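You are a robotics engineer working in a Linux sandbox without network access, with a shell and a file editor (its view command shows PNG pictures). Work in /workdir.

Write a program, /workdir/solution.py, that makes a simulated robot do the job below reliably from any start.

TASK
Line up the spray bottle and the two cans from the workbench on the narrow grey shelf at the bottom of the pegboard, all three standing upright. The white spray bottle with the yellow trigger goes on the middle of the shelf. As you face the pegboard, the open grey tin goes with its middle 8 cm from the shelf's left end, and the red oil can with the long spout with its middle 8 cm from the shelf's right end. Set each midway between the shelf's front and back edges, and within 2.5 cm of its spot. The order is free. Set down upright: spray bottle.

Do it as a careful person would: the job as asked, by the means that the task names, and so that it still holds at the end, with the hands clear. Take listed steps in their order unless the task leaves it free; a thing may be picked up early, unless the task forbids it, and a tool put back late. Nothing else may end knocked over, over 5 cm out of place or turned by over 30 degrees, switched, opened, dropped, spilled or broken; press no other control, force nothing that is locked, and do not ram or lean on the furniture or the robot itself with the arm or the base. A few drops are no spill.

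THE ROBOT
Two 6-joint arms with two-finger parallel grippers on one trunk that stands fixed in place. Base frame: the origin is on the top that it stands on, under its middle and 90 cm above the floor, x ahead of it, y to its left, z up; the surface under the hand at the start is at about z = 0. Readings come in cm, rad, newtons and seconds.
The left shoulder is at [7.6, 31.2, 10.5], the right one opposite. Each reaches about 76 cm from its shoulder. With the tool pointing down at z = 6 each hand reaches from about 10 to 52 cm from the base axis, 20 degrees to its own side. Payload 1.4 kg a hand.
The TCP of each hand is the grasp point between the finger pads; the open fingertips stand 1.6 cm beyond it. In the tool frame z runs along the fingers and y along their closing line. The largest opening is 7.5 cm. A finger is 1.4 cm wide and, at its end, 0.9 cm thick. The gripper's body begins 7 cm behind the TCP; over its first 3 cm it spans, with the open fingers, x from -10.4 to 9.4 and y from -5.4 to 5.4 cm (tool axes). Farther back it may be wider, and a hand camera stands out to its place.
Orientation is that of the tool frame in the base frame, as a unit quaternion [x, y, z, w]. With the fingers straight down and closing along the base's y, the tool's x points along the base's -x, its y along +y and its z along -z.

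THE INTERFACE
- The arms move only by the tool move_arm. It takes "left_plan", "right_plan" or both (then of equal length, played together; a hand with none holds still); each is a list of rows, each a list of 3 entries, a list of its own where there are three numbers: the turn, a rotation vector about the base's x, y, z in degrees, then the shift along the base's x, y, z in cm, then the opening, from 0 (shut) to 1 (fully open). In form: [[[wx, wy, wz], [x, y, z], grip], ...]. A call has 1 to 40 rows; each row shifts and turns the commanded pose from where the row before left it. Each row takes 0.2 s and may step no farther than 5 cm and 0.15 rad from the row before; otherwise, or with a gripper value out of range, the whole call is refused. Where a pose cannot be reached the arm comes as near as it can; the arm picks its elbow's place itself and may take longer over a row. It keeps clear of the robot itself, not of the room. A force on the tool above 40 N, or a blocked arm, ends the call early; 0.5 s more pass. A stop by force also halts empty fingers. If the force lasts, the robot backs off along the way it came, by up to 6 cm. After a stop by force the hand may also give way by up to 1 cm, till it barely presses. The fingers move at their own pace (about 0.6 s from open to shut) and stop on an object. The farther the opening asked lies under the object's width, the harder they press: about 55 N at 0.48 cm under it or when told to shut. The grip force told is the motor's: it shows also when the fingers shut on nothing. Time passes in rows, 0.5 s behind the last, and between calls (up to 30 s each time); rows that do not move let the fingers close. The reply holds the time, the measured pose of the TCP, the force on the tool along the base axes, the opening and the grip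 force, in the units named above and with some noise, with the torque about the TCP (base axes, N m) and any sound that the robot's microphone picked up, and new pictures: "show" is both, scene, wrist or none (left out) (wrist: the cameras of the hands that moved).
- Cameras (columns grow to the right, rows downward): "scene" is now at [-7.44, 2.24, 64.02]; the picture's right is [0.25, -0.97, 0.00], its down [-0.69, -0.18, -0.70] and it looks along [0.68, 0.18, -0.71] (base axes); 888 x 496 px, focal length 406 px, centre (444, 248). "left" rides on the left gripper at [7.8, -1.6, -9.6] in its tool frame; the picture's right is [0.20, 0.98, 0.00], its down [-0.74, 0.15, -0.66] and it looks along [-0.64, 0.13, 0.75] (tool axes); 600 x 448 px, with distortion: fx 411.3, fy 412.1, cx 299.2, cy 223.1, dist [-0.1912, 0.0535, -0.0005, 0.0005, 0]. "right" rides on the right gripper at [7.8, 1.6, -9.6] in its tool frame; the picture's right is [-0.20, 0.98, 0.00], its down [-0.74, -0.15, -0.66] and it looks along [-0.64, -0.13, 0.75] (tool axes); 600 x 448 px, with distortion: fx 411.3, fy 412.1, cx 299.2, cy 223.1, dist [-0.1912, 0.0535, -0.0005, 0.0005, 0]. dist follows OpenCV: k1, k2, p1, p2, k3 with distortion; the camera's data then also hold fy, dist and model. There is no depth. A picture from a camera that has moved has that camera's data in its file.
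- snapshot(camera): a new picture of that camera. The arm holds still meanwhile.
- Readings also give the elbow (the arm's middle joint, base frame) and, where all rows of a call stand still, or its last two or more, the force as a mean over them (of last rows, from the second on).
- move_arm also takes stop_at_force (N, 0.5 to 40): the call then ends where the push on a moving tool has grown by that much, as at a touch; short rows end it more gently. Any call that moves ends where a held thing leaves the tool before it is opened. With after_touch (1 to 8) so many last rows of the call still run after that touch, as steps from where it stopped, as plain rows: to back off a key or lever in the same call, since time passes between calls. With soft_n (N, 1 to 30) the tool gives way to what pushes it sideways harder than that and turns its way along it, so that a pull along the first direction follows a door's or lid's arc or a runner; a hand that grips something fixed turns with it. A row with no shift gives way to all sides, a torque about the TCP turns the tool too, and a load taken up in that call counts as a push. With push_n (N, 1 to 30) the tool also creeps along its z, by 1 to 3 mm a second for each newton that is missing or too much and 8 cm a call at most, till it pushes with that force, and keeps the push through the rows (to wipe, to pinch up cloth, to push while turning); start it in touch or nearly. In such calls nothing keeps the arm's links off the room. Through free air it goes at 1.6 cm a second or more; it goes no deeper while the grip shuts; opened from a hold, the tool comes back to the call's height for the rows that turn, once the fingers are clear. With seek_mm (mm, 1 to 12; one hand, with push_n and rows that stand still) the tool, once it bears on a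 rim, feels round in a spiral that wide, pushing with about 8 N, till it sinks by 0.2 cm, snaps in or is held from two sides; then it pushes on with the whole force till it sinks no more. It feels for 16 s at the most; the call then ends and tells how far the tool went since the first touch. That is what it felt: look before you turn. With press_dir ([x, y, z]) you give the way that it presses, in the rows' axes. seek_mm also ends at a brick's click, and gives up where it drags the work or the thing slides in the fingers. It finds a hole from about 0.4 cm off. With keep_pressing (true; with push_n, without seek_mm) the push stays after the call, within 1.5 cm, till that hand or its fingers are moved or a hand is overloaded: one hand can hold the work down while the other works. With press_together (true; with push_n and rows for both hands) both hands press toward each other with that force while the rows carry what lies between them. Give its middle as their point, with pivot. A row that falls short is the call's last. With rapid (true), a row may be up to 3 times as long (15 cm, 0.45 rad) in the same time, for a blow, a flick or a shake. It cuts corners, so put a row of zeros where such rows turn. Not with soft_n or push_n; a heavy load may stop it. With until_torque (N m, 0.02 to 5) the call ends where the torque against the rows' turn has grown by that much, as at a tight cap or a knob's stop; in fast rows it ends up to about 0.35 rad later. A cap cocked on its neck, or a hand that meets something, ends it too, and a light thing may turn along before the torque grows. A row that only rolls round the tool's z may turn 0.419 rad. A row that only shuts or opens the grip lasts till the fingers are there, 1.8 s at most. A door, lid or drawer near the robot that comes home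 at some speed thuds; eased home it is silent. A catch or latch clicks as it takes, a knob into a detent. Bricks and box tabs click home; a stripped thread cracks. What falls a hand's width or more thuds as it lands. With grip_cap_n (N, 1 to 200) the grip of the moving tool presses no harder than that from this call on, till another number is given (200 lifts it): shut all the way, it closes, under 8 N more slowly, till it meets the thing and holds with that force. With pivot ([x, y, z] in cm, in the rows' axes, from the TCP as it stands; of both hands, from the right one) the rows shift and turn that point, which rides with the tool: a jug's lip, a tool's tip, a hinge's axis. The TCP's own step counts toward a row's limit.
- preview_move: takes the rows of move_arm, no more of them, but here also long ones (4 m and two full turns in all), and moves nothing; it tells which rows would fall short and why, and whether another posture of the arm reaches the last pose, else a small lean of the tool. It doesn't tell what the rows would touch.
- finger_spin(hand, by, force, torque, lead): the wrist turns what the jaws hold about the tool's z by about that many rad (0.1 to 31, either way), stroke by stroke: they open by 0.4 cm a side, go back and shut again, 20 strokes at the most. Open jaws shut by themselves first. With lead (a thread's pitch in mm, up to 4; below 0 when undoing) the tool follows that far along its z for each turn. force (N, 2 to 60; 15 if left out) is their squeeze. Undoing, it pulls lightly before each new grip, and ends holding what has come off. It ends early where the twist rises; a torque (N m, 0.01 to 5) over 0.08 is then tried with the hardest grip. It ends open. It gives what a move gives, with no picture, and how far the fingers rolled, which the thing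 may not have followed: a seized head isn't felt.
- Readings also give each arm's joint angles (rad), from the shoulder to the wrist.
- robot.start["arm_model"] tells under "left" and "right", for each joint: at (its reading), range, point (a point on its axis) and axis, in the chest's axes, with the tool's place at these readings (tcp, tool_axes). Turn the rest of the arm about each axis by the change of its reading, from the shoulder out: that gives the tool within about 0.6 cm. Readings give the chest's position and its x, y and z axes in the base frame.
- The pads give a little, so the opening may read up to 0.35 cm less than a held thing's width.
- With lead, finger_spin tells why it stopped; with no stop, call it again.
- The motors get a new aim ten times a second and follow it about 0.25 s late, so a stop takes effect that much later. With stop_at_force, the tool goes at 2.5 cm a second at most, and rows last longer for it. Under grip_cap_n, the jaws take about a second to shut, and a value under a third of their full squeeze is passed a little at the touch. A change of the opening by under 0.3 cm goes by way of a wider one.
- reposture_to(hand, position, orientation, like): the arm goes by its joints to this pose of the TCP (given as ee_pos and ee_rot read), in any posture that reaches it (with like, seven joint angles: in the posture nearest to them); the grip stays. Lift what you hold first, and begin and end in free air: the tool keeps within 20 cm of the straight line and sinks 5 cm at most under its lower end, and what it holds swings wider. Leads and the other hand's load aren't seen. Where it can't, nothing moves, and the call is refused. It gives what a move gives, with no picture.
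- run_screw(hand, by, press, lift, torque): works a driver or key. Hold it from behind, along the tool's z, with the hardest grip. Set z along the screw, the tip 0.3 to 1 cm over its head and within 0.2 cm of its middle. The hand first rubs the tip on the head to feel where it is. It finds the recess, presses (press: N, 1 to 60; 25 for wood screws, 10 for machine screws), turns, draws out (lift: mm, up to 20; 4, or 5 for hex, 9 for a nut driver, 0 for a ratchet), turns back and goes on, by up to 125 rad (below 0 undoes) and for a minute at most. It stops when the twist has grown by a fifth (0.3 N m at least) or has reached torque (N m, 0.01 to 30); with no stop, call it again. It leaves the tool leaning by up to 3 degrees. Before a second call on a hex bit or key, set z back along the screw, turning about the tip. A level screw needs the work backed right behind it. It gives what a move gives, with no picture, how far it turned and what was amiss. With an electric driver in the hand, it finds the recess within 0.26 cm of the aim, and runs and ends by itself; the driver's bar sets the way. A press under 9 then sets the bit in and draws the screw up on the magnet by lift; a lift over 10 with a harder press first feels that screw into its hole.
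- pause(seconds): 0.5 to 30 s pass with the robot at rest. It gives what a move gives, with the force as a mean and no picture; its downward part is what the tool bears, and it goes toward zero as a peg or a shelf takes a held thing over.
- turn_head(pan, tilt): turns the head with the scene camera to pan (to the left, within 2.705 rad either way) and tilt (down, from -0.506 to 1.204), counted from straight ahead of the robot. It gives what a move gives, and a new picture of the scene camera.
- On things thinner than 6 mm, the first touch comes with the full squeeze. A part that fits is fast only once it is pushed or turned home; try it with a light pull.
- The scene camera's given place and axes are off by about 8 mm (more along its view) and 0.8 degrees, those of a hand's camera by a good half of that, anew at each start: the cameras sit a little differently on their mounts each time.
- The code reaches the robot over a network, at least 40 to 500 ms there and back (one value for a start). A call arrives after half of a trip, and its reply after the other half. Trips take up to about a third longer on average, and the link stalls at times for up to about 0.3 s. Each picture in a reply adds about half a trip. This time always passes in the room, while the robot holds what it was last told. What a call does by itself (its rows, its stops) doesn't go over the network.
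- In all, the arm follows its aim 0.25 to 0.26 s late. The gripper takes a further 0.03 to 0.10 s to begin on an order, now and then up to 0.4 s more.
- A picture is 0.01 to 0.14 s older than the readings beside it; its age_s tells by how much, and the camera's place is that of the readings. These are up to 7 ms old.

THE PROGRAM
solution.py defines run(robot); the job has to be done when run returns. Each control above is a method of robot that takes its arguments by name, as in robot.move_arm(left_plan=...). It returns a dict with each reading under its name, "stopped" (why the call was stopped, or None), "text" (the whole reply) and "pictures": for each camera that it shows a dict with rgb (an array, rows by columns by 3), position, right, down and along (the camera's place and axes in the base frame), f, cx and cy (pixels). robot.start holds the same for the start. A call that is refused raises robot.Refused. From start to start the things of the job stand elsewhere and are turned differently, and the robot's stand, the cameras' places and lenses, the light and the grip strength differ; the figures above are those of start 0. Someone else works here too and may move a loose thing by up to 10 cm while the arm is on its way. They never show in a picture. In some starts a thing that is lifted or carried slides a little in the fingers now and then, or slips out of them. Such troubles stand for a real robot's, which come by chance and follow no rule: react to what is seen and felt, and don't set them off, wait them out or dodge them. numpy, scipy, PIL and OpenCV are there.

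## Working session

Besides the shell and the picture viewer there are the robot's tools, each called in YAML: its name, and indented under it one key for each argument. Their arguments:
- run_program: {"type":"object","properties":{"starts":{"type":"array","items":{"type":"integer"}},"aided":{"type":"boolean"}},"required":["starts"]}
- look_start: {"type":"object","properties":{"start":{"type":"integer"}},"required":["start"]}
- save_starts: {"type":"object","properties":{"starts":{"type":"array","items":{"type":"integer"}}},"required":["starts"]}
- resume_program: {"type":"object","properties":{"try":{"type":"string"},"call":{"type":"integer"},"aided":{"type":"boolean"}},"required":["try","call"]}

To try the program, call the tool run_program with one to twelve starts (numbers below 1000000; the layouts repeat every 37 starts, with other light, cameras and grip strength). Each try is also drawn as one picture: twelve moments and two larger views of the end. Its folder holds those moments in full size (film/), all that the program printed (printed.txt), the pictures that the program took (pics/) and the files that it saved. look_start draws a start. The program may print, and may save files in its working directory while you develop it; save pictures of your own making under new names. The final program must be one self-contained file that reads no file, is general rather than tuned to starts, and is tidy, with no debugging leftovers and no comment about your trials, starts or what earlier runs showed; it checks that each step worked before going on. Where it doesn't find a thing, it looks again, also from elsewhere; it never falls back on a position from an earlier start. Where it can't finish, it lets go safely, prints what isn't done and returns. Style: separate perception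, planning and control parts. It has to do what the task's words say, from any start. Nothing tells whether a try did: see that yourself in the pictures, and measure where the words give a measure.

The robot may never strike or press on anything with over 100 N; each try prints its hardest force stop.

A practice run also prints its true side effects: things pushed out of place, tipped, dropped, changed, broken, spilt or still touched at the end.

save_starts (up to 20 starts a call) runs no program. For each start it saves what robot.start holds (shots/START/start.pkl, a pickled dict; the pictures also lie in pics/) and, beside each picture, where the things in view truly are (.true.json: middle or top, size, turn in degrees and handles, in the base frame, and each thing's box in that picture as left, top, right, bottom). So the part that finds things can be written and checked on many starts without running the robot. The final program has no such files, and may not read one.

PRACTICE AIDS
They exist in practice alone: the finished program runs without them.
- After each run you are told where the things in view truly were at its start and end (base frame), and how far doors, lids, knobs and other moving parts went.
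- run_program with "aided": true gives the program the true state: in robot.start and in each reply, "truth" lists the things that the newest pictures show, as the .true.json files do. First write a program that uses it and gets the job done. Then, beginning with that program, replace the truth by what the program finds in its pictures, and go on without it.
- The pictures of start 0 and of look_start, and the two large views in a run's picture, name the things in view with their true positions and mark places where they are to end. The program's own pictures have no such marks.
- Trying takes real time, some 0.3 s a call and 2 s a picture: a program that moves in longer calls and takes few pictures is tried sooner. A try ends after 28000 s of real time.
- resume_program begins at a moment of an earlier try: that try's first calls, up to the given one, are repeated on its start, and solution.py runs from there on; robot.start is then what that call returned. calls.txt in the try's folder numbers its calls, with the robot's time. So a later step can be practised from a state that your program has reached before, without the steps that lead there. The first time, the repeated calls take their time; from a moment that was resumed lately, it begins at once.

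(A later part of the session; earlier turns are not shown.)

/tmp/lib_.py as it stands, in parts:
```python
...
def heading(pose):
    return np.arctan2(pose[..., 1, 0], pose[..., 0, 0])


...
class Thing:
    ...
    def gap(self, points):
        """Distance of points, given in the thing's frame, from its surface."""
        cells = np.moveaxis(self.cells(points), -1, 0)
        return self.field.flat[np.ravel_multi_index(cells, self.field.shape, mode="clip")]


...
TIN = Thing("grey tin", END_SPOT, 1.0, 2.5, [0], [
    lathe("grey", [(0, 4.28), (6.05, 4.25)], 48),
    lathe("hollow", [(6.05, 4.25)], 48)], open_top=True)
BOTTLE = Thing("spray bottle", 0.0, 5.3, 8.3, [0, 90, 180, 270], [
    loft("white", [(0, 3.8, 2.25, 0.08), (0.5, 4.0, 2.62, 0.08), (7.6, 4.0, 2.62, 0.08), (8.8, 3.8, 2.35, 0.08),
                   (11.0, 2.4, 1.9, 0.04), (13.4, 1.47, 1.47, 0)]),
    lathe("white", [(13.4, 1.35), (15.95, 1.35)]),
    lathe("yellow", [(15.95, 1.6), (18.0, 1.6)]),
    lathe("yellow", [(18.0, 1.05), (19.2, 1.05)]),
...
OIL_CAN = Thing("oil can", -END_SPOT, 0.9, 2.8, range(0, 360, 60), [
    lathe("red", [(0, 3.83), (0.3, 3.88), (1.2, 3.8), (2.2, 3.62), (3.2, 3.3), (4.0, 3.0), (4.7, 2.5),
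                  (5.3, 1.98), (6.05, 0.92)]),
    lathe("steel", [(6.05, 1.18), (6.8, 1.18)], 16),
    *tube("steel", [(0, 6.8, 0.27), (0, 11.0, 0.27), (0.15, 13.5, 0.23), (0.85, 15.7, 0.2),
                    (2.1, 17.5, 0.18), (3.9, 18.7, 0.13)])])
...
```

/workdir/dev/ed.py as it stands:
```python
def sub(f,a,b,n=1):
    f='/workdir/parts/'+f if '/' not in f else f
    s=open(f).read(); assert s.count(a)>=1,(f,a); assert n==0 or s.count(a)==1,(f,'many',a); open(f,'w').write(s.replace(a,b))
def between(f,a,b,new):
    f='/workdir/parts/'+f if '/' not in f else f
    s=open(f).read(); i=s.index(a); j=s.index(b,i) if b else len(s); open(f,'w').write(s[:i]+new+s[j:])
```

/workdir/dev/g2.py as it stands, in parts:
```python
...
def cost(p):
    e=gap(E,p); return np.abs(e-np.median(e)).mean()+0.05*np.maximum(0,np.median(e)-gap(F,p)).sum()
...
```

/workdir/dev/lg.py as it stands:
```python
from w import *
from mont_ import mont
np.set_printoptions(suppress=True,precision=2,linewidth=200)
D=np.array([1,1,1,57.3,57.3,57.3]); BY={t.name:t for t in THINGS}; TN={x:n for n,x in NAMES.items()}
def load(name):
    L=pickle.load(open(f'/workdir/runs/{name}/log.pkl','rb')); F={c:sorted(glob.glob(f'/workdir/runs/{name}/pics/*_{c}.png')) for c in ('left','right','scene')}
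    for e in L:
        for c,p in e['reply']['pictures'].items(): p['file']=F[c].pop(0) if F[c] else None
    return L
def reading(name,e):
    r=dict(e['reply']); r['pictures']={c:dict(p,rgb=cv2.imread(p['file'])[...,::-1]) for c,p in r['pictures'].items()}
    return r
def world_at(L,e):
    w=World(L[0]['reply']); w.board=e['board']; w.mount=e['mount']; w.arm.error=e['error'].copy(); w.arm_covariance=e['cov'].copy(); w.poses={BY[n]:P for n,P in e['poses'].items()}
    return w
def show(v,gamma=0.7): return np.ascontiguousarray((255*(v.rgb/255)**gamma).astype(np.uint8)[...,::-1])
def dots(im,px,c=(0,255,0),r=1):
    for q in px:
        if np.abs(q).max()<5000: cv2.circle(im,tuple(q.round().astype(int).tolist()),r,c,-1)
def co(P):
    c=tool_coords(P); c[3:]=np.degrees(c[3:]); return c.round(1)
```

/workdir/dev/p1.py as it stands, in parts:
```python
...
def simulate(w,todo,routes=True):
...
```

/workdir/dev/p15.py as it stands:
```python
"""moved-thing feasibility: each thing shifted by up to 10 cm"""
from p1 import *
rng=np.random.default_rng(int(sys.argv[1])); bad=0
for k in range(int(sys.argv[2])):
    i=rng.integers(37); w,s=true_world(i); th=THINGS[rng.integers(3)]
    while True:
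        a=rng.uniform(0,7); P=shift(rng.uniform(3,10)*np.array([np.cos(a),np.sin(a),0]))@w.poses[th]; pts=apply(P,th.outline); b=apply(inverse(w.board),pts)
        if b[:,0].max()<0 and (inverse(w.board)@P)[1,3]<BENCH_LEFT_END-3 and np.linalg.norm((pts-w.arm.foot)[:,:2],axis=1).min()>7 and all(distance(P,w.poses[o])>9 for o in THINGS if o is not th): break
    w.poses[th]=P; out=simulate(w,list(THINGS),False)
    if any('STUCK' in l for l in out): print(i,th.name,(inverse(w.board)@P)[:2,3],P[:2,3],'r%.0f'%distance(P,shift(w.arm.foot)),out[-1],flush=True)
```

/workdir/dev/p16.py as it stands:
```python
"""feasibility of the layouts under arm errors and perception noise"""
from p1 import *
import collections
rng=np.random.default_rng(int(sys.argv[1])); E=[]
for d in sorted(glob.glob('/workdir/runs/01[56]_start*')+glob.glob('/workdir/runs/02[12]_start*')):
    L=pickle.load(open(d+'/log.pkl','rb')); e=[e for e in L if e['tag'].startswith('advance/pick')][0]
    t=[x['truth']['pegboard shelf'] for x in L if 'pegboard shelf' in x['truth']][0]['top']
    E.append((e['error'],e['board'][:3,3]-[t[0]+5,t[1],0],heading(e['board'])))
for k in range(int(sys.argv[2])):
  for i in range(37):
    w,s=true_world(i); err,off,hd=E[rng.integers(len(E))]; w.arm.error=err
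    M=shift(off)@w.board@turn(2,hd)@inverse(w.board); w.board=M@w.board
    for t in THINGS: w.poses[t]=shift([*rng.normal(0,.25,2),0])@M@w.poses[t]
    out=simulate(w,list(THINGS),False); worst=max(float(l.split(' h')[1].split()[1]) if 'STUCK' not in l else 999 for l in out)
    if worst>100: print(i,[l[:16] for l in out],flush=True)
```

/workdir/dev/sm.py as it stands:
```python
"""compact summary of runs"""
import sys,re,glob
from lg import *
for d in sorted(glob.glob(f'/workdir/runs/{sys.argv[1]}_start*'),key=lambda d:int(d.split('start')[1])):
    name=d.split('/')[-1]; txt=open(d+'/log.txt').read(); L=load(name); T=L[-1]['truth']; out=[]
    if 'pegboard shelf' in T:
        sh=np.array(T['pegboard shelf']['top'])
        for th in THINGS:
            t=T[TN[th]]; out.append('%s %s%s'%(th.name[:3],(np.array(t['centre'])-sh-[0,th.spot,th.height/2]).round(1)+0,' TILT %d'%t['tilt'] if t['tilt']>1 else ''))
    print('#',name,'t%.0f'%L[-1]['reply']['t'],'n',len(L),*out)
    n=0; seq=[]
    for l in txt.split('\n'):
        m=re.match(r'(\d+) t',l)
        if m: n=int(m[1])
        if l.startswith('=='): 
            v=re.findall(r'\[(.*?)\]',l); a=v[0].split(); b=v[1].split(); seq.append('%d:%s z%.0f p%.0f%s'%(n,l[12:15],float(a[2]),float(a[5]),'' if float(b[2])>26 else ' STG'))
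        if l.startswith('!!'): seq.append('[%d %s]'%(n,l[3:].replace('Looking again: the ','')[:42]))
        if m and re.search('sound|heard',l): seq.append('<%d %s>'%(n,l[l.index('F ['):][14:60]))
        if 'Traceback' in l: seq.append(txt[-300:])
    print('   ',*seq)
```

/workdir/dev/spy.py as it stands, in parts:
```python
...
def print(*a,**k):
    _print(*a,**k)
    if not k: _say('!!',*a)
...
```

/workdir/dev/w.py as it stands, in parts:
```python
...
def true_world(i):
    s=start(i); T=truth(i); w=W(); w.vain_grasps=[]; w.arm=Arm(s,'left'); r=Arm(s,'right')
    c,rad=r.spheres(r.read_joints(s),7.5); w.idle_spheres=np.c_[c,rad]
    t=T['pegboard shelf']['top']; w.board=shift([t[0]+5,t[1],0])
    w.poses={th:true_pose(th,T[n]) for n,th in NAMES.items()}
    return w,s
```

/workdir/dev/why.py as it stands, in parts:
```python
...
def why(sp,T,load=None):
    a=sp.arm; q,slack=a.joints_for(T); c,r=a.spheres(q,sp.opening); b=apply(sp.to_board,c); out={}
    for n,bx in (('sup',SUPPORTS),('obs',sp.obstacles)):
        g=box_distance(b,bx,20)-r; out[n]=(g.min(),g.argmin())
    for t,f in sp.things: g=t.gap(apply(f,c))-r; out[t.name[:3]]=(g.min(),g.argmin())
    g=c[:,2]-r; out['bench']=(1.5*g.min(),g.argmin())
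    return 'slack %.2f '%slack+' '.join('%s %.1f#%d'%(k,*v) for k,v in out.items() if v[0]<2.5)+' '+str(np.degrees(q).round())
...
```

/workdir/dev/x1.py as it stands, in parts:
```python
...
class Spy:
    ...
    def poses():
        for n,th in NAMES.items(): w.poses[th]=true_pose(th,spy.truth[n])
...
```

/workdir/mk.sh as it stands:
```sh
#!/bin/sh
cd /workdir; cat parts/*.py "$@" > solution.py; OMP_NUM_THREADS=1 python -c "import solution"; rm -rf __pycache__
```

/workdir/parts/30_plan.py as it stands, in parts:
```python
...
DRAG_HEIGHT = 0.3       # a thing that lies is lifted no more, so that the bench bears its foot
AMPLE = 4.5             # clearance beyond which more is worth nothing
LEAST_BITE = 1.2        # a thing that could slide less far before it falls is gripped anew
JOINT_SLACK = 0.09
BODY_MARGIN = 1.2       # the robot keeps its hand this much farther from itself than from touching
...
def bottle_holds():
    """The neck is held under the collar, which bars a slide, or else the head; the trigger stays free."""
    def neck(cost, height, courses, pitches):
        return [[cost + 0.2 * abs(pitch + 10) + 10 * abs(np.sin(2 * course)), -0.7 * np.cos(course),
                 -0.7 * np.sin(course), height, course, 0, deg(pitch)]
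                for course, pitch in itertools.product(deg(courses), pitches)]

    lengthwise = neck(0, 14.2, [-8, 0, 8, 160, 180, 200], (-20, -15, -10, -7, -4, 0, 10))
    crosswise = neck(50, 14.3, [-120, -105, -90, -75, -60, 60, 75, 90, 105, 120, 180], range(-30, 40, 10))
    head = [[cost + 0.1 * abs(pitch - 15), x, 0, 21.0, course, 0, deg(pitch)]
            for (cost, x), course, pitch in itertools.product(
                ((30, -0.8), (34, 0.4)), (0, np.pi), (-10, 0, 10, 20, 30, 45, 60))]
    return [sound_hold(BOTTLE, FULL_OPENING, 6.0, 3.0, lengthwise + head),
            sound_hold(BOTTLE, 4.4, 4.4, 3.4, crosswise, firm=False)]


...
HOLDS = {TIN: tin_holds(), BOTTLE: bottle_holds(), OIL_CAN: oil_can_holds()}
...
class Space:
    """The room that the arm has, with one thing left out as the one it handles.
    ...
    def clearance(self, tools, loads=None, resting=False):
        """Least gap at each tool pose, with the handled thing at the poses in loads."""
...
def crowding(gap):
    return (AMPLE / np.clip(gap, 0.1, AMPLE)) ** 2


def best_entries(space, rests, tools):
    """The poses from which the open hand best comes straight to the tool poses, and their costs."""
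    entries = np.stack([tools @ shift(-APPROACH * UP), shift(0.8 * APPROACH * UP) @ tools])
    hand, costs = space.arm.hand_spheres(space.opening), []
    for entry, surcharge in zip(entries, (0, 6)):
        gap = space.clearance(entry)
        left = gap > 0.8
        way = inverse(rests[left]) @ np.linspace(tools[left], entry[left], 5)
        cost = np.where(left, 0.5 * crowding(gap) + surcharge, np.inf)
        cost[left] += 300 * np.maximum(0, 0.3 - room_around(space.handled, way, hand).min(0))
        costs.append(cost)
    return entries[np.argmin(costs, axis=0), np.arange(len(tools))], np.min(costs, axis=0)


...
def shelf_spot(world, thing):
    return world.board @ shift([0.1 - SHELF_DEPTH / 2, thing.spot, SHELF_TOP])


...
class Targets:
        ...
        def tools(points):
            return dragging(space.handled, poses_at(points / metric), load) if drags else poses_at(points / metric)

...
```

```bash
cd /workdir/dev; cat > /tmp/e.py <<'EOF'
from ed import *
f='30_plan.py'
sub(f,"""AMPLE = 4.5             # clearance beyond which more is worth nothing
""","""AMPLE = 4.5             # clearance beyond which more is worth nothing
TIGHT, LEAST_GAP = 0.8, 0.4     # clearances that are a last resort, and that rule a pose out
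""")
sub(f,"""        left = gap > 0.8
        way =""","""        left = gap > LEAST_GAP
        way =""")
sub(f,"""    left = gap > 0.8
    gap[left] = space.clearance(tools[left])
    left = gap > 0.8
""","""    left = gap > LEAST_GAP
    gap[left] = space.clearance(tools[left])
    left = gap > LEAST_GAP
""")
sub(f,"""    left = gap > 0.8
    cost[left] += crowding(gap[left]) + best_entries""","""    left = gap > LEAST_GAP
    cost[left] += crowding(gap[left]) + 120 * (gap[left] < TIGHT) + best_entries""")
EOF
PYTHONPATH=.:$PYTHONPATH python /tmp/e.py; export OMP_NUM_THREADS=1; (time python p16.py 1 8 > /tmp/a.txt 2>&1) & (time python p15.py 1 200 > /tmp/b.txt 2>&1); wait; cat /tmp/a.txt /tmp/b.txt
```

```text
34 [' oil   h0 24 0s ', ' spr   h0 60 0s ', ' gre   h0 212 8s']
34 [' oil   h0 26 0s ', ' spr STG h0 55 2', ' spr   h0  8 0s ', ' gre   h0 186 8s']
6 spray bottle [-35.8 -17.1] [16.9 14.9] r19    STUCK ['spray bottle'] 2s
6 spray bottle [-39.3 -15.4] [13.4 16.6] r15    STUCK ['spray bottle'] 2s
real	2m4.905s
user	1m56.763s
sys	0m6.727s

real	2m42.550s
user	2m34.922s
sys	0m6.643s
```

```bash
cd /workdir/dev; cat > /tmp/e.py <<'EOF'
from ed import *
f='30_plan.py'
sub(f,"(-10, 0, 10, 20, 30, 45, 60))]","(-10, 0, 10, 20, 30, 45, 60, 75, 88))]")
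EOF
PYTHONPATH=.:$PYTHONPATH python /tmp/e.py; export OMP_NUM_THREADS=1; cat > p18.py <<'EOF'
from why import *
for xy in [(16.9,14.9),(13.4,16.6),(20,18),(22,25)]:
    w,s=true_world(6); print('orig',w.poses[BOTTLE][:2,3],np.degrees(heading(w.poses[BOTTLE])))
    for t in (TIN,OIL_CAN): w.poses[t]=shelf_spot(w,t)
    w.poses[BOTTLE][:2,3]=xy
    print(simulate(w,[BOTTLE],True))
    for h in HOLDS[BOTTLE]:
        sp=Space(w,h.wide,BOTTLE); T=w.poses[BOTTLE]@h.grasps; g=sp.clearance(T)
        for j in np.argsort(-g)[:2]: print('  ',co(T[j]),'%.2f'%g[j],why(sp,T[j]))
EOF
python p18.py
```

```text
orig [22.4 18. ] 0.0
["   STUCK ['spray bottle'] 2s"]
   [ 16.2  15.   14.2 172.    0.  170. ] 1.44 slack 0.05  [-118.    9.  149.   85.  -68.   25.]
   [17.3 14.9 21.  -0.   0.  60. ] 1.41 slack 0.03  [-66. -23. 103.  86. -27. -63.]
   [ 17.1  15.6  14.3  75.    0.  150. ] 2.59 slack 0.11  [  6. -11. 142.  81.  54. -53.]
   [ 17.1  15.6  14.3  75.    0.  160. ] 2.35 slack 0.08  [  8.  -1. 144.  84.  60. -39.]
orig [22.4 18. ] 0.0
["   STUCK ['spray bottle'] 2s"]
   [ 12.7  16.7  14.2  -8.    0.  -20. ] -10.00 slack -0.63 bench 1.9#35 [-133.   31.  150.  122.  -50.  154.]
   [ 12.7  16.7  14.2  -8.    0.  -15. ] -10.00 slack -0.73  [-133.   24.  149.  122.  -52.  160.]
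   [  13.4   17.3   14.3   90.     0.  -180. ] -2.57 slack 0.06 bench -1.5#15 [ 28.  23. 163.  84.  62.  -0.]
   [ 13.4  17.3  14.3  90.    0.  170. ] -3.11 slack -0.00  [ 31.   1. 161.  88.  58. -16.]
orig [22.4 18. ] 0.0
[' spr STG h0 78 0s [ 0.4 21.  -0.  45. ][-0.  0. 45.][ 29.  -0.  21. -30.   0.  45.] | n34 1.5 | n24 2.5 | n43 3.3 1s', ' spr   h0 11 0s [-0.7 14.2 -0.  -4. ][-30.   0.  -4.][47. 32. 40. -0.  0. -4.] | n51 2.9 | n39 2.9 | n26 3.0 1s']
   [47.1 32.  46.8 -0.   0.  10. ] 4.04 slack 0.78  [ 4. -2. 59. 43.  4.  1.]
   [47.1 32.  46.8 -0.   0.  -0. ] 3.95 slack 1.15  [  5. -12.  79.  22.   5.  -0.]
   [  48.3   32.6   40.1 -120.     0.   -30. ] -10.00 slack -1.00 sup -5.3#12 gre -3.6#10 [  19.   70.   14.  224.   35. -156.]
   [  48.3   32.6   40.1 -120.     0.   -20. ] -10.00 slack -1.00 sup -4.1#12 gre -3.3#13 [  19.   67.   14.  215.   38. -163.]
orig [22.4 18. ] 0.0
[' spr STG h0 65 0s [-0.8 21.  -0.  45. ][-0.  0. 45.][ 31.   4.  21. -30.   0.  45.] | n23 2.9 | n26 2.5 | n40 3.4 0s', ' spr   h0 13 0s [-0.7 14.2 -0.  -0. ][-30.   0.  -0.][47. 32. 40. -0.  0. -0.] | n47 2.4 | n38 2.9 | n25 2.9 1s']
   [47.1 32.  46.8 -0.   0.  10. ] 4.04 slack 0.78  [ 4. -2. 59. 43.  4.  1.]
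   [47.1 32.  46.8 -0.   0.  -0. ] 3.95 slack 1.15  [  5. -12.  79.  22.   5.  -0.]
   [  48.3   32.6   40.1 -120.     0.   -30. ] -10.00 slack -1.00 sup -5.3#12 gre -3.6#10 [  19.   70.   14.  224.   35. -156.]
   [  48.3   32.6   40.1 -120.     0.   -20. ] -10.00 slack -1.00 sup -4.1#12 gre -3.3#13 [  19.   67.   14.  215.   38. -163.]
```

```bash
cd /workdir/dev; cat > /tmp/e.py <<'EOF'
from ed import *
f='30_plan.py'
sub(f,"(-10, 0, 10, 20, 30, 45, 60, 75, 88))]","(-10, 0, 10, 20, 30, 45, 52, 60))]")
EOF
PYTHONPATH=.:$PYTHONPATH python /tmp/e.py; export OMP_NUM_THREADS=1; python p18.py | head -3 | cut -c1-250; ../mk.sh dev/spy.py; cp ../parts/*.py bak/parts_023/
```

```text
orig [22.4 18. ] 0.0
["   STUCK ['spray bottle'] 2s"]
   [17.3 14.9 21.  -0.   0.  52. ] 1.54 slack 0.03  [-73. -25. 106.  86. -36. -69.]
```

run_program:
  starts: [5,19,34,3,14,15,32,6]
  aided: true

```text
start 5: the program ran to its end; ended at 332 s after 157 calls; force stops 0; side effects: none; picture: runs/023_start5/film.png
truly, at the start (base frame, cm): degreaser spray bottle middle [50.5, 12.5, 11.2], turned 0.0 degrees; pegboard shelf top [52.7, 22.0, 25.8], turned -90.0 degrees; nut tin middle [36.0, 28.8, 3.0], turned 85.0 degrees; oil can middle [51.6, 1.0, 9.4], turned 17.0 degrees; clogged sanding disc middle [30.0, -29.5, 0.1], turned -60.0 degrees; bench scale middle [47.3, -45.0, 0.9], turned -90.0 degrees; degreaser spray bottle trigger middle [47.4, 12.5, 18.0], turned to -0.0 degrees (shut 0.0, open 20.0); ink pad lid middle [36.6, -63.9, 0.2], turned to 180.0 degrees (shut 0.0, open 180.0); blue backing pad middle [47.3, -42.0, 55.0], turned 30.0 degrees; ink pad middle [36.6, -71.0, 0.7], turned 0.0 degrees
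truly, at the end (base frame, cm): degreaser spray bottle middle [51.7, 22.2, 37.0], turned -9.0 degrees; pegboard shelf top [52.7, 22.0, 25.8], turned -90.0 degrees; nut tin middle [52.9, 37.9, 28.8], turned 103.0 degrees; oil can middle [53.0, 6.2, 35.2], turned 56.0 degrees; clogged sanding disc middle [30.0, -29.5, 0.1], turned -60.0 degrees; bench scale middle [47.3, -45.0, 0.9], turned -90.0 degrees; degreaser spray bottle trigger middle [48.7, 22.7, 43.8], turned to -0.0 degrees (shut 0.0, open 20.0); masking tape middle [55.2, 53.8, 61.8], turned 79.0 degrees
truly, parts that move: degreaser spray bottle trigger turns from 0 (shut) to 20 (open) degrees: -0 at the start, -0 to -0 on the way, -0 at the end; ink pad lid turns from 0 (shut) to 180 (open) degrees: 180 at the start, 180 to 180 on the way, 180 at the end
Looking again: the spray bottle has slid in the fingers.

start 19: the program ran to its end; ended at 339 s after 169 calls; force stops 0; side effects: none; picture: runs/023_start19/film.png
truly, at the start (base frame, cm): degreaser spray bottle middle [31.6, 20.1, 11.2], turned 0.0 degrees; pegboard shelf top [52.7, 22.0, 25.8], turned -90.0 degrees; nut tin middle [47.0, 26.9, 3.0], turned 98.0 degrees; oil can middle [46.4, 2.5, 9.4], turned 167.0 degrees; degreaser spray bottle trigger middle [28.5, 20.1, 18.0], turned to -0.0 degrees (shut 0.0, open 20.0); clogged sanding disc middle [30.0, -29.5, 0.1], turned -60.0 degrees; bench scale middle [47.3, -45.0, 0.9], turned -90.0 degrees
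truly, at the end (base frame, cm): degreaser spray bottle middle [52.1, 21.9, 37.0], turned -10.0 degrees; pegboard shelf top [52.7, 22.0, 25.8], turned -90.0 degrees; nut tin middle [53.2, 38.1, 28.8], turned 110.0 degrees; oil can middle [52.5, 6.0, 35.2], turned -159.0 degrees; clogged sanding disc middle [30.0, -29.5, 0.1], turned -60.0 degrees; bench scale middle [47.3, -45.0, 0.9], turned -90.0 degrees; degreaser spray bottle trigger middle [49.1, 22.5, 43.8], turned to -0.0 degrees (shut 0.0, open 20.0)
truly, parts that move: degreaser spray bottle trigger turns from 0 (shut) to 20 (open) degrees: -0 at the start, -0 to -0 on the way, -0 at the end

start 34: the program ran to its end; ended at 350 s after 178 calls; force stops 0; side effects: none; picture: runs/023_start34/film.png
truly, at the start (base frame, cm): degreaser spray bottle middle [25.1, 35.8, 11.2], turned 0.0 degrees; nut tin middle [53.2, 46.5, 3.0], turned -92.0 degrees; oil can middle [30.2, 16.6, 9.4], turned -16.0 degrees; bench scale tare button middle [38.7, -35.5, 1.9], slid to -0.0 (shut 0.0, open 0.2); bench scale middle [47.3, -30.0, 0.9], turned -90.0 degrees; degreaser spray bottle trigger middle [22.0, 35.8, 18.0], turned to -0.0 degrees (shut 0.0, open 20.0); clogged sanding disc middle [30.0, -14.5, 0.1], turned -60.0 degrees; ink pad lid middle [36.6, -48.9, 0.2], turned to 180.0 degrees (shut 0.0, open 180.0); ink pad middle [36.6, -56.0, 0.7], turned 0.0 degrees
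truly, at the end (base frame, cm): degreaser spray bottle middle [52.0, 37.2, 37.0], turned 0.0 degrees; pegboard shelf top [52.7, 37.0, 25.8], turned -90.0 degrees; nut tin middle [53.0, 52.9, 28.8], turned -83.0 degrees; oil can middle [52.9, 21.3, 35.2], turned 57.0 degrees; bench scale tare button middle [38.7, -35.5, 1.9], slid to -0.0 (shut 0.0, open 0.2); bench scale middle [47.3, -30.0, 0.9], turned -90.0 degrees; clogged sanding disc middle [30.0, -14.5, 0.1], turned -60.0 degrees; ink pad lid middle [36.6, -48.9, 0.2], turned to 180.0 degrees (shut 0.0, open 180.0); degreaser spray bottle trigger middle [48.9, 37.2, 43.8], turned to -0.0 degrees (shut 0.0, open 20.0); ink pad middle [36.6, -56.0, 0.7], turned 0.0 degrees; blue backing pad middle [47.3, -27.0, 55.0], turned 30.0 degrees
truly, parts that move: bench scale tare button slides from 0 (shut) to 2 (open) mm: -0 at the start, -0 to -0 on the way, -0 at the end; degreaser spray bottle trigger turns from 0 (shut) to 20 (open) degrees: -0 at the start, -0 to -0 on the way, -0 at the end; ink pad lid turns from 0 (shut) to 180 (open) degrees: 180 at the start, 180 to 180 on the way, 180 at the end; socket switch turns from -7 (shut) to 7 (open) degrees: -7 at the start, -7 to -7 on the way, -7 at the end; second socket switch turns from -7 (shut) to 7 (open) degrees: 7 at the start, 7 to 7 on the way, 7 at the end

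start 3: the program ran to its end; ended at 459 s after 196 calls; force stops 0; side effects: none; picture: runs/023_start3/film.png
truly, at the start (base frame, cm): degreaser spray bottle middle [22.6, 15.9, 11.2], turned 0.0 degrees; pegboard shelf top [47.7, 22.0, 25.8], turned -90.0 degrees; nut tin middle [48.3, 23.4, 3.0], turned 178.0 degrees; oil can middle [36.3, -8.9, 9.4], turned -92.0 degrees; clogged sanding disc middle [25.0, -29.5, 0.1], turned -60.0 degrees; bench scale middle [42.3, -45.0, 0.9], turned -90.0 degrees; bench scale tare button middle [33.7, -50.5, 1.9], slid to -0.0 (shut 0.0, open 0.2); degreaser spray bottle trigger middle [19.5, 15.9, 18.0], turned to -0.0 degrees (shut 0.0, open 20.0)
truly, at the end (base frame, cm): degreaser spray bottle middle [47.2, 22.1, 37.0], turned -5.0 degrees; pegboard shelf top [47.7, 22.0, 25.8], turned -90.0 degrees; nut tin middle [47.9, 38.0, 28.8], turned 129.0 degrees; oil can middle [47.9, 6.1, 35.2], turned -71.0 degrees; clogged sanding disc middle [25.0, -29.5, 0.1], turned -60.0 degrees; bench scale middle [42.3, -45.0, 0.9], turned -90.0 degrees; bench scale tare button middle [33.7, -50.5, 1.9], slid to -0.0 (shut 0.0, open 0.2); degreaser spray bottle trigger middle [44.1, 22.3, 43.8], turned to -0.0 degrees (shut 0.0, open 20.0); masking tape middle [50.2, 53.8, 61.8], turned 79.0 degrees
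truly, parts that move: bench scale tare button slides from 0 (shut) to 2 (open) mm: -0 at the start, -0 to -0 on the way, -0 at the end; degreaser spray bottle trigger turns from 0 (shut) to 20 (open) degrees: -0 at the start, -0 to -0 on the way, -0 at the end; socket switch turns from -7 (shut) to 7 (open) degrees: -7 at the start, -7 to -7 on the way, -7 at the end; second socket switch turns from -7 (shut) to 7 (open) degrees: 7 at the start, 7 to 7 on the way, 7 at the end

start 14: the program ran to its end; ended at 342 s after 139 calls; force stops 0; side effects: none; picture: runs/023_start14/film.png
truly, at the start (base frame, cm): degreaser spray bottle middle [34.6, 37.7, 11.2], turned 0.0 degrees; pegboard shelf top [47.7, 42.0, 25.8], turned -90.0 degrees; nut tin middle [27.2, 48.9, 3.0], turned 171.0 degrees; oil can middle [27.9, 18.0, 9.4], turned -86.0 degrees; bench scale middle [42.3, -25.0, 0.9], turned -90.0 degrees; degreaser spray bottle trigger middle [31.5, 37.7, 18.0], turned to -0.0 degrees (shut 0.0, open 20.0); bench scale tare button middle [33.7, -30.5, 1.9], slid to -0.0 (shut 0.0, open 0.2); clogged sanding disc middle [25.0, -9.5, 0.1], turned -60.0 degrees; ink pad lid middle [31.6, -43.9, 0.2], turned to 180.0 degrees (shut 0.0, open 180.0)
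truly, at the end (base frame, cm): degreaser spray bottle middle [47.2, 41.8, 37.0], turned 17.0 degrees; pegboard shelf top [47.7, 42.0, 25.8], turned -90.0 degrees; nut tin middle [47.4, 57.5, 28.8], turned 142.0 degrees; oil can middle [48.0, 26.0, 35.2], turned -62.0 degrees; bench scale middle [42.3, -25.0, 0.9], turned -90.0 degrees; bench scale tare button middle [33.7, -30.5, 1.9], slid to -0.0 (shut 0.0, open 0.2); second socket switch middle [53.4, -33.5, 18.7], turned to 7.0 degrees (shut -7.0, open 7.0); clogged sanding disc middle [25.0, -9.5, 0.1], turned -60.0 degrees; degreaser spray bottle trigger middle [44.3, 40.8, 43.8], turned to -0.0 degrees (shut 0.0, open 20.0); ink pad lid middle [31.6, -43.9, 0.2], turned to 180.0 degrees (shut 0.0, open 180.0); ink pad middle [31.6, -51.0, 0.7], turned 0.0 degrees; blue backing pad middle [42.3, -22.0, 55.0], turned 30.0 degrees; spanner middle [50.8, 25.6, 57.2], turned 168.0 degrees
truly, parts that move: degreaser spray bottle trigger turns from 0 (shut) to 20 (open) degrees: -0 at the start, -0 to -0 on the way, -0 at the end; bench scale tare button slides from 0 (shut) to 2 (open) mm: -0 at the start, -0 to -0 on the way, -0 at the end; ink pad lid turns from 0 (shut) to 180 (open) degrees: 180 at the start, 180 to 180 on the way, 180 at the end; second socket switch turns from -7 (shut) to 7 (open) degrees: 7 at the start, 7 to 7 on the way, 7 at the end

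start 15: the program ran to its end; ended at 468 s after 234 calls; force stops 0; side effects: none; picture: runs/023_start15/film.png
truly, at the start (base frame, cm): degreaser spray bottle middle [31.6, 34.8, 11.2], turned -1.0 degrees; nut tin middle [49.2, 38.8, 3.0], turned -8.0 degrees; oil can middle [29.0, 16.7, 9.4], turned 4.0 degrees; degreaser spray bottle trigger middle [28.6, 34.9, 18.0], turned to -0.0 degrees (shut 0.0, open 20.0); bench scale tare button middle [38.7, -35.5, 1.9], slid to -0.0 (shut 0.0, open 0.2); bench scale middle [47.3, -30.0, 0.9], turned -90.0 degrees; clogged sanding disc middle [30.0, -14.5, 0.1], turned -60.0 degrees; ink pad lid middle [36.6, -48.9, 0.2], turned to 180.0 degrees (shut 0.0, open 180.0); ink pad middle [36.6, -56.0, 0.7], turned 0.0 degrees; measuring jug middle [47.8, -69.0, 7.3], turned -120.0 degrees
truly, at the end (base frame, cm): degreaser spray bottle middle [51.8, 36.6, 37.0], turned 5.0 degrees; pegboard shelf top [52.7, 37.0, 25.8], turned -90.0 degrees; nut tin middle [52.8, 52.9, 28.8], turned 52.0 degrees; oil can middle [52.9, 21.1, 35.2], turned 89.0 degrees; bench scale tare button middle [38.7, -35.5, 1.9], slid to -0.0 (shut 0.0, open 0.2); bench scale middle [47.3, -30.0, 0.9], turned -90.0 degrees; clogged sanding disc middle [30.0, -14.5, 0.1], turned -60.0 degrees; ink pad lid middle [36.6, -48.9, 0.2], turned to 180.0 degrees (shut 0.0, open 180.0); ink pad middle [36.6, -56.0, 0.7], turned 0.0 degrees; degreaser spray bottle trigger middle [48.7, 36.3, 43.8], turned to -0.0 degrees (shut 0.0, open 20.0); measuring jug middle [47.8, -69.0, 7.3], turned -120.0 degrees; blue backing pad middle [47.3, -27.0, 55.0], turned 30.0 degrees
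truly, parts that move: degreaser spray bottle trigger turns from 0 (shut) to 20 (open) degrees: -0 at the start, -0 to -0 on the way, -0 at the end; bench scale tare button slides from 0 (shut) to 2 (open) mm: -0 at the start, -0 to -0 on the way, -0 at the end; ink pad lid turns from 0 (shut) to 180 (open) degrees: 180 at the start, 180 to 180 on the way, 180 at the end; socket switch turns from -7 (shut) to 7 (open) degrees: -7 at the start, -7 to -7 on the way, -7 at the end; second socket switch turns from -7 (shut) to 7 (open) degrees: 7 at the start, 7 to 7 on the way, 7 at the end
Looking again: the grey tin has slid in the fingers.
Looking again: the grey tin has slid in the fingers.
Looking again: a move ended early (stopped in row 8 (left hand): the held thing left the tool; the commanded pose is now the measured one).
Looking again: the grey tin is not in the fingers.
Looking again: the grey tin is not where it was thought to be.

start 32: the program ran to its end; ended at 391 s after 167 calls; force stops 0; side effects: none; picture: runs/023_start32/film.png
truly, at the start (base frame, cm): degreaser spray bottle middle [48.2, 9.2, 11.2], turned 0.0 degrees; pegboard shelf top [52.7, 27.0, 25.8], turned -90.0 degrees; nut tin middle [33.3, 24.2, 3.0], turned 8.0 degrees; oil can middle [41.2, -6.2, 9.4], turned -84.0 degrees; clogged sanding disc middle [30.0, -24.5, 0.1], turned -60.0 degrees; bench scale middle [47.3, -40.0, 0.9], turned -90.0 degrees; bench scale tare button middle [38.7, -45.5, 1.9], slid to -0.0 (shut 0.0, open 0.2); socket switch middle [58.4, -45.5, 18.7], turned to -7.0 degrees (shut -7.0, open 7.0); degreaser spray bottle trigger middle [45.1, 9.2, 18.0], turned to -0.0 degrees (shut 0.0, open 20.0); blue backing pad middle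 [47.3, -37.0, 55.0], turned 30.0 degrees
truly, at the end (base frame, cm): degreaser spray bottle middle [52.0, 27.0, 37.0], turned 2.0 degrees; pegboard shelf top [52.7, 27.0, 25.8], turned -90.0 degrees; nut tin middle [52.7, 43.0, 28.8], turned 13.0 degrees; oil can middle [52.9, 10.5, 35.2], turned -70.0 degrees; clogged sanding disc middle [30.0, -24.5, 0.1], turned -60.0 degrees; bench scale middle [47.3, -40.0, 0.9], turned -90.0 degrees; bench scale tare button middle [38.7, -45.5, 1.9], slid to -0.0 (shut 0.0, open 0.2); socket switch middle [58.4, -45.5, 18.7], turned to -7.0 degrees (shut -7.0, open 7.0); degreaser spray bottle trigger middle [48.9, 26.9, 43.8], turned to -0.0 degrees (shut 0.0, open 20.0); masking tape middle [55.2, 58.8, 61.8], turned 79.0 degrees
truly, parts that move: bench scale tare button slides from 0 (shut) to 2 (open) mm: -0 at the start, -0 to -0 on the way, -0 at the end; socket switch turns from -7 (shut) to 7 (open) degrees: -7 at the start, -7 to -7 on the way, -7 at the end; degreaser spray bottle trigger turns from 0 (shut) to 20 (open) degrees: -0 at the start, -0 to -0 on the way, -0 at the end
Looking again: the oil can has slid in the fingers.

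start 6: the program ran to its end; ended at 397 s after 184 calls; force stops 0; side effects: none; picture: runs/023_start6/film.png
truly, at the start (base frame, cm): degreaser spray bottle middle [21.6, 18.0, 11.2], turned 0.0 degrees; pegboard shelf top [47.7, 32.0, 25.8], turned -90.0 degrees; nut tin middle [38.6, 37.2, 3.0], turned -178.0 degrees; oil can middle [32.9, -4.9, 9.4], turned -86.0 degrees; bench scale middle [42.3, -35.0, 0.9], turned -90.0 degrees; clogged sanding disc middle [25.0, -19.5, 0.1], turned -60.0 degrees; bench scale tare button middle [33.7, -40.5, 1.9], slid to -0.0 (shut 0.0, open 0.2); degreaser spray bottle trigger middle [18.5, 18.0, 18.0], turned to -0.0 degrees (shut 0.0, open 20.0); ink pad lid middle [31.6, -53.9, 0.2], turned to 180.0 degrees (shut 0.0, open 180.0); rubber stamp middle [21.8, -58.0, 3.9], turned -90.0 degrees; ink pad middle [31.6, -61.0, 0.7], turned 0.0 degrees
truly, at the end (base frame, cm): degreaser spray bottle middle [47.0, 32.0, 37.0], turned 0.0 degrees; pegboard shelf top [47.7, 32.0, 25.8], turned -90.0 degrees; nut tin middle [47.3, 47.8, 28.8], turned -172.0 degrees; oil can middle [48.0, 15.9, 35.2], turned -50.0 degrees; bench scale middle [42.3, -35.0, 0.9], turned -90.0 degrees; clogged sanding disc middle [25.0, -19.5, 0.1], turned -60.0 degrees; bench scale tare button middle [33.7, -40.5, 1.9], slid to -0.0 (shut 0.0, open 0.2); degreaser spray bottle trigger middle [43.9, 32.0, 43.8], turned to -0.0 degrees (shut 0.0, open 20.0); blue backing pad middle [42.3, -32.0, 55.0], turned 30.0 degrees; masking tape middle [50.2, 63.8, 61.8], turned 79.0 degrees
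truly, parts that move: bench scale tare button slides from 0 (shut) to 2 (open) mm: -0 at the start, -0 to -0 on the way, -0 at the end; degreaser spray bottle trigger turns from 0 (shut) to 20 (open) degrees: -0 at the start, -0 to -0 on the way, -0 at the end; ink pad lid turns from 0 (shut) to 180 (open) degrees: 180 at the start, 180 to 180 on the way, 180 at the end; second socket switch turns from -7 (shut) to 7 (open) degrees: 7 at the start, 7 to 7 on the way, 7 at the end
```

```bash
cd /workdir/dev; export OMP_NUM_THREADS=1; python sm.py 023; cat ex.sh; grep -n '!!' ../runs/023_start15/log.txt
```

```text
# 023_start3 t458 n 197 gre [0.2 0.  0. ] spr [-0.5  0.1  0.1] oil [0.2 0.1 0.1]
    7:oil z10 p10 54:gre z5 p27 102:spr z21 p45 STG 145:spr z14 p-7
# 023_start5 t332 n 158 gre [ 0.2 -0.1  0. ] spr [-1.   0.2  0.1] oil [0.3 0.2 0.1]
    7:spr z14 p-7 [30 spray bottle has slid in the fingers.] 61:gre z5 p36 101:oil z10 p5
# 023_start6 t397 n 185 gre [-0.4 -0.2  0. ] spr [-0.7  0.   0.1] oil [ 0.3 -0.1  0.1]
    7:gre z5 p36 45:oil z10 p15 96:spr z21 p45 STG 137:spr z14 p-4
# 023_start14 t341 n 140 gre [-0.3 -0.5  0. ] spr [-0.5 -0.2  0.1] oil [0.3 0.  0.1]
    7:oil z10 p20 48:spr z14 p-0 92:gre z5 p30
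# 023_start15 t468 n 235 gre [ 0.1 -0.1  0. ] spr [-0.9 -0.4  0.1] oil [0.2 0.1 0.1]
    9:oil z10 p15 56:gre z5 p27 [78 grey tin has slid in the fingers.] [81 grey tin has slid in the fingers.] 96:gre z5 p27 [115 Looking again: a move ended early (stopped] [116 grey tin is not in the fingers.] [119 grey tin is not where it was thought to be] 133:spr z21 p-0 186:gre z5 p27
# 023_start19 t339 n 170 gre [0.5 0.1 0. ] spr [-0.6 -0.1  0.1] oil [-0.2  0.   0.1]
    15:oil z10 p5 74:spr z21 p-0 121:gre z5 p33
# 023_start32 t390 n 168 gre [0. 0. 0.] spr [-0.7  0.   0.1] oil [ 0.2 -0.5  0.1]
    7:spr z14 p-7 60:gre z5 p33 107:oil z10 p10 [135 oil can has slid in the fingers.]
# 023_start34 t349 n 179 gre [ 0.3 -0.1  0. ] spr [-0.7  0.2  0.1] oil [0.2 0.3 0.1]
    9:oil z10 p15 56:gre z5 p27 104:spr z21 p45 STG 136:spr z14 p-7
#!/bin/sh
# ex.sh RUN FROM TO : compact excerpt
awk -v a=$2 -v b=$3 '/^[0-9]+ t/{n=$1} n>=a&&n<=b' /workdir/runs/$1/log.txt | grep -v "hand_gauge\|fit_resting\|search" | sed 's/survey/sv/;s/travel/tr/;s/deliver/dl/;s/lead \[[^]]*\]//;s/  */ /g;s/ [0-9.]*s$//;s/sight_held/H/' | awk '/rows 1 (both|wrist|scene)/{printf "%s ",$1; next} /rows 3 \[/&&!/stopped/{next} {print}' | cut -c1-150
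142:!! Looking again: the grey tin has slid in the fingers.
150:!! Looking again: the grey tin has slid in the fingers.
213:!! Looking again: a move ended early (stopped in row 8 (left hand): the held thing left the tool; the commanded pose is now the measured one).
216:!! Looking again: the grey tin is not in the fingers.
222:!! Looking again: the grey tin is not where it was thought to be.
```

```bash
cd /workdir/dev; ./ex.sh 023_start15 66 134
```

```text
68 t136 advance/pick rows 7 [ 50.1 43.9 6.4 -15.5 0.4 26.9] w 4.16 F [-3. -1. 0.] 
70  sight gre q0.62 s0.61 err [-0.02 -0.07 -0.21] tilt 0.5/0 yaw 8 true [49.2, 38.8, 3.0]
71 t141 advance/pick rows 6 [ 52.9 43.1 5.2 -15.4 0.7 26.7] w 4.16 F [-3. -0. 0.] 
72  sight gre q0.68 s0.39 err [ 0.22 -0.14 -0.06] tilt 0.8/0 yaw 8 true [49.2, 38.8, 3.0]
73 t143 advance/pick rows 2 [ 52.9 43. 5.2 -15.3 0.4 26.5] w 0.96 F [-1. 2. 1.] 
74  H gre q0.75 s0.33 err [ 0.15 -0.14 -0.01] tilt 1.7/0 yaw 4 true [49.7, 38.9, 3.0] ng1 grip [-0.5 -0.1 -0.1 1.1 1. -0.2]
75 t146 advance/pick rows 4 [ 52.9 43. 5.8 -15.3 0.4 26.8] w 0.73 F [ 0. 1. -3.] 
76  H gre q0.61 s0.39 err [ 0.13 -0.16 -0.19] tilt 3.9/5 yaw -1 true [50.1, 38.7, 3.4] ng1 grip [-0.8 0.1 0.3 1.3 3.5 -0.4]
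77 t150 advance/dl/tr rows 9 [ 47.2 46. 9.2 -27.9 0.5 27.2] w 0.33 F [ 1. -3. -2.] 
78  H gre q0.66 s0.65 err [-0.25 0.29 0.07] tilt 13.2/19 yaw -14 true [45.0, 40.7, 6.3] ng1 grip [-1.5 0.5 0.8 4.6 12.7 -0.4]
!! Looking again: the grey tin has slid in the fingers.
79  H gre q0.65 s0.65 err [-0.22 0.29 0.08] tilt 13.3/19 yaw -14 true [45.0, 40.7, 6.3] ng1 grip [-1.5 0.5 0.8 4.6 12.7 -0.4]
80 t156 advance/dl/tr rows 10 [ 43.5 47.6 16.1 -10.1 1. 28.1] w 0.33 F [ 1. 0. -4.] 
81  H gre q0.80 s1.19 err [ 0.1 0.12 -0.07] tilt 16.5/17 yaw -14 true [42.5, 42.4, 12.9] ng2 grip [-1.3 0.4 1.3 6. 16.5 -0.2]
!! Looking again: the grey tin has slid in the fingers.
82  H gre q0.78 s1.20 err [ 0.1 0.12 -0.15] tilt 16.5/17 yaw -14 true [42.5, 42.4, 13.0] ng2 grip [-1.3 0.4 1.3 6. 16.5 -0.2]
83 t165 advance/dl/tr rows 7 [ 44.6 46.6 11.2 -10.1 1.2 37.2] w 0.33 F [-2. -0. -1.] 
84  H gre q0.75 s1.06 err [ 0.24 -0.01 -0.2 ] tilt 7.3/8 yaw -14 true [42.9, 41.7, 7.9] ng2 grip [-1.3 0.4 1.3 6. 16.5 -0.2]
85 t168 advance/dl/tr rows 6 [ 45.4 45.8 7.4 -10.1 1.7 44.7] w 0.33 F [-4. -2. -2.] 
86  H gre q0.81 s0.66 err [ 0.22 -0.04 -0.33] tilt 0.3/1 yaw -14 true [43.3, 41.1, 4.1] ng1 grip [-1.3 0.4 1.3 6. 16.5 -0.2]
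87 t172 advance/dl rows 5 [ 45.4 45.8 6.5 -10.2 1.6 44.9] w 0.33 F [-0. -0. 0.] 
88 t174 advance/dl rows 5 [ 45.4 45.8 6.3 -10.2 1.6 44.9] w 0.33 F [-0. 2. 2.] 
89  H gre q0.83 s0.65 err [ 0.24 -0. -0.32] tilt 0.5/0 yaw -13 true [43.2, 41.0, 3.0] ng1 grip [-1.3 0.4 1.3 6. 16.5 -0.2]
90 t176 advance/dl/release rows 2 [ 45.5 45.7 6.3 -10.2 1.8 44.7] w 4.21 F [-0. 1. 1.] 
91 t179 advance/sv/rise/back_out rows 12 [41.1 46.3 10.5 -9.8 1.9 44.6] w 4.21 F [ 2. -0. -0.] 
92 t183 advance/sv/rise rows 17 [41.1 46.4 27. -9.6 2.1 44.3] w 4.21 F [-1. -2. -3.] 
93 t186 advance/sv/tr rows 9 [32.4 47.4 30.1 12.6 1.5 42.5] w 4.21 F [2. 1. 2.] 
94 95 t189 advance/sv/tr rows 8 [24.4 48.4 32.9 33.2 0.2 41.7] w 4.21 F [ 1. -1. -0.] 
96 == transfer grey tin cost 31 [46.6 45.7 5.4 -9.7 0. 27. ] -> [54. 57.7 31.2 22.3 0. 27. ]
97 t192 advance/pick rows 2 [24.3 48.4 32.8 33.2 -0.1 41.9] w 4.21 F [ 0. 0. -2.] 
98 t195 advance/pick/tr rows 9 [30.2 49.3 23.4 15. -0.1 33.2] w 4.21 F [-0. 1. 4.] 
99 100 t199 advance/pick/tr rows 9 [36.7 48.3 15.1 0.5 -0.4 24.1] w 4.21 F [0. 1. 2.] 
101 102 t203 advance/pick/tr rows 8 [41.1 46.6 8.1 -9.9 -0. 26.8] w 4.21 F [-1. 1. 2.] 
103  sight gre q0.77 s0.58 err [ 0.15 -0.01 -0.27] tilt 0.2/0 yaw -13 true [43.2, 41.0, 3.0]
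104 t206 advance/pick rows 4 [ 41.2 46.4 7.7 -10. 0.1 26.8] w 4.21 F [1. 1. 2.] 
106 t209 advance/pick rows 7 [44. 45.8 6.3 -9.9 0.5 27.2] w 4.21 F [-2. -2. 0.] 
108  sight gre q0.72 s0.61 err [ 0.17 -0.08 -0.29] tilt 0.2/0 yaw -13 true [43.2, 41.0, 3.0]
109 t214 advance/pick rows 7 [46.7 45.3 5.1 -9.9 0.5 27.2] w 4.21 F [-3. -2. 1.] 
110  sight gre q0.76 s0.40 err [ 0.42 -0.16 -0.17] tilt 0.6/0 yaw -13 true [43.2, 41.0, 3.0]
111 t217 advance/pick rows 2 [46.8 45.4 5.1 -9.8 0.2 26.9] w 0.88 F [-4. -2. -0.] 
112  H gre q0.81 s0.34 err [ 0.28 -0.18 -0.14] tilt 1.4/1 yaw -17 true [43.9, 41.2, 3.0] ng1 grip [-0.6 -0.1 -0.1 0.5 1.2 -0.4]
113 t220 advance/pick rows 5 [46.7 45.3 5.8 -9.7 -0.1 27.2] w 0.74 F [ 0. -0. -4.] 
114  H gre q0.78 s0.39 err [ 0.35 -0.12 -0.06] tilt 3.9/3 yaw -20 true [44.0, 41.0, 3.5] ng1 grip [-0.7 0. 0. 1.2 3.9 -0.5]
115 t224 advance/dl/tr rows 8 [44.6 47.1 13.2 -4.1 0.9 25.6] w 0.0 F [ 0. -0. -0.] stopped in row 8 (left hand): the held thing left the tool; the com
!! Looking again: a move ended early (stopped in row 8 (left hand): the held thing left the tool; the commanded pose is now the measured one).
116 !! Looking again: the grey tin is not in the fingers.
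117 t229 advance/sv/rise rows 16 [44.5 47.4 29.7 -3.6 1.4 25.8] w 0.0 F [-1. -2. -3.] 
118 t232 advance/sv/tr rows 9 [34. 47.9 31.5 15.5 1.1 34. ] w 0.0 F [-1. 2. -2.] 
119 !! Looking again: the grey tin is not where it was thought to be.
120 t236 advance/sv/tr rows 8 [24.4 48.6 33.1 33.2 0.1 41.8] w 0.0 F [ 1. -1. -2.] 
121 122 t242 advance/sv/tr rows 8 [25.6 41.6 37.2 26. -0.1 27.3] w 0.0 F [ 0. 0. -0.] 
123 124 t246 advance/sv/tr rows 7 [26.8 35.8 40.9 20.5 0.2 14.2] w 0.0 F [-0. 0. -0.] 
125 126 t249 advance/sv/tr rows 7 [27.9 30. 44.9 15.1 0. 0.3] w 0.0 F [2. 0. 2.] 
127 128 t254 advance/sv/turn_head rows 0 [28.1 30.3 45. 15.4 1.1 -0.7] w 0.0 F [ 1. -1. 1.] 
129 t259 advance/sv/turn_head rows 0 [28.1 30.3 45. 15.4 1.1 -0.7] w 0.0 F [1. 1. 1.] 
130 t263 advance/sv/turn_head rows 0 [28.1 30.3 45. 15.4 1.1 -0.7] w 0.0 F [1. 0. 1.] 
131 t268 advance/sv/turn_head rows 0 [28.1 30.3 45. 15.5 1. -0.7] w 0.0 F [1. 1. 0.] 
132 t272 advance/sv/turn_head rows 0 [28.1 30.3 45. 15.5 1. -0.7] w 0.0 F [0. 1. 0.] 
133 t277 advance/sv/turn_head rows 0 [28.1 30.3 45. 15.4 1.1 -0.7] w 0.0 F [0. 1. 0.] 
== transfer spray bottle cost 46 [33.7 35.7 21. -0.8 0. -0. ] -> [54. 37.6 46.8 7.3 0. -0. ]
134 t278 advance/pick rows 2 [28.1 30.3 45.1 15.8 0.9 -0.7] w 7.51 F [-1. 0. -2.] 
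```

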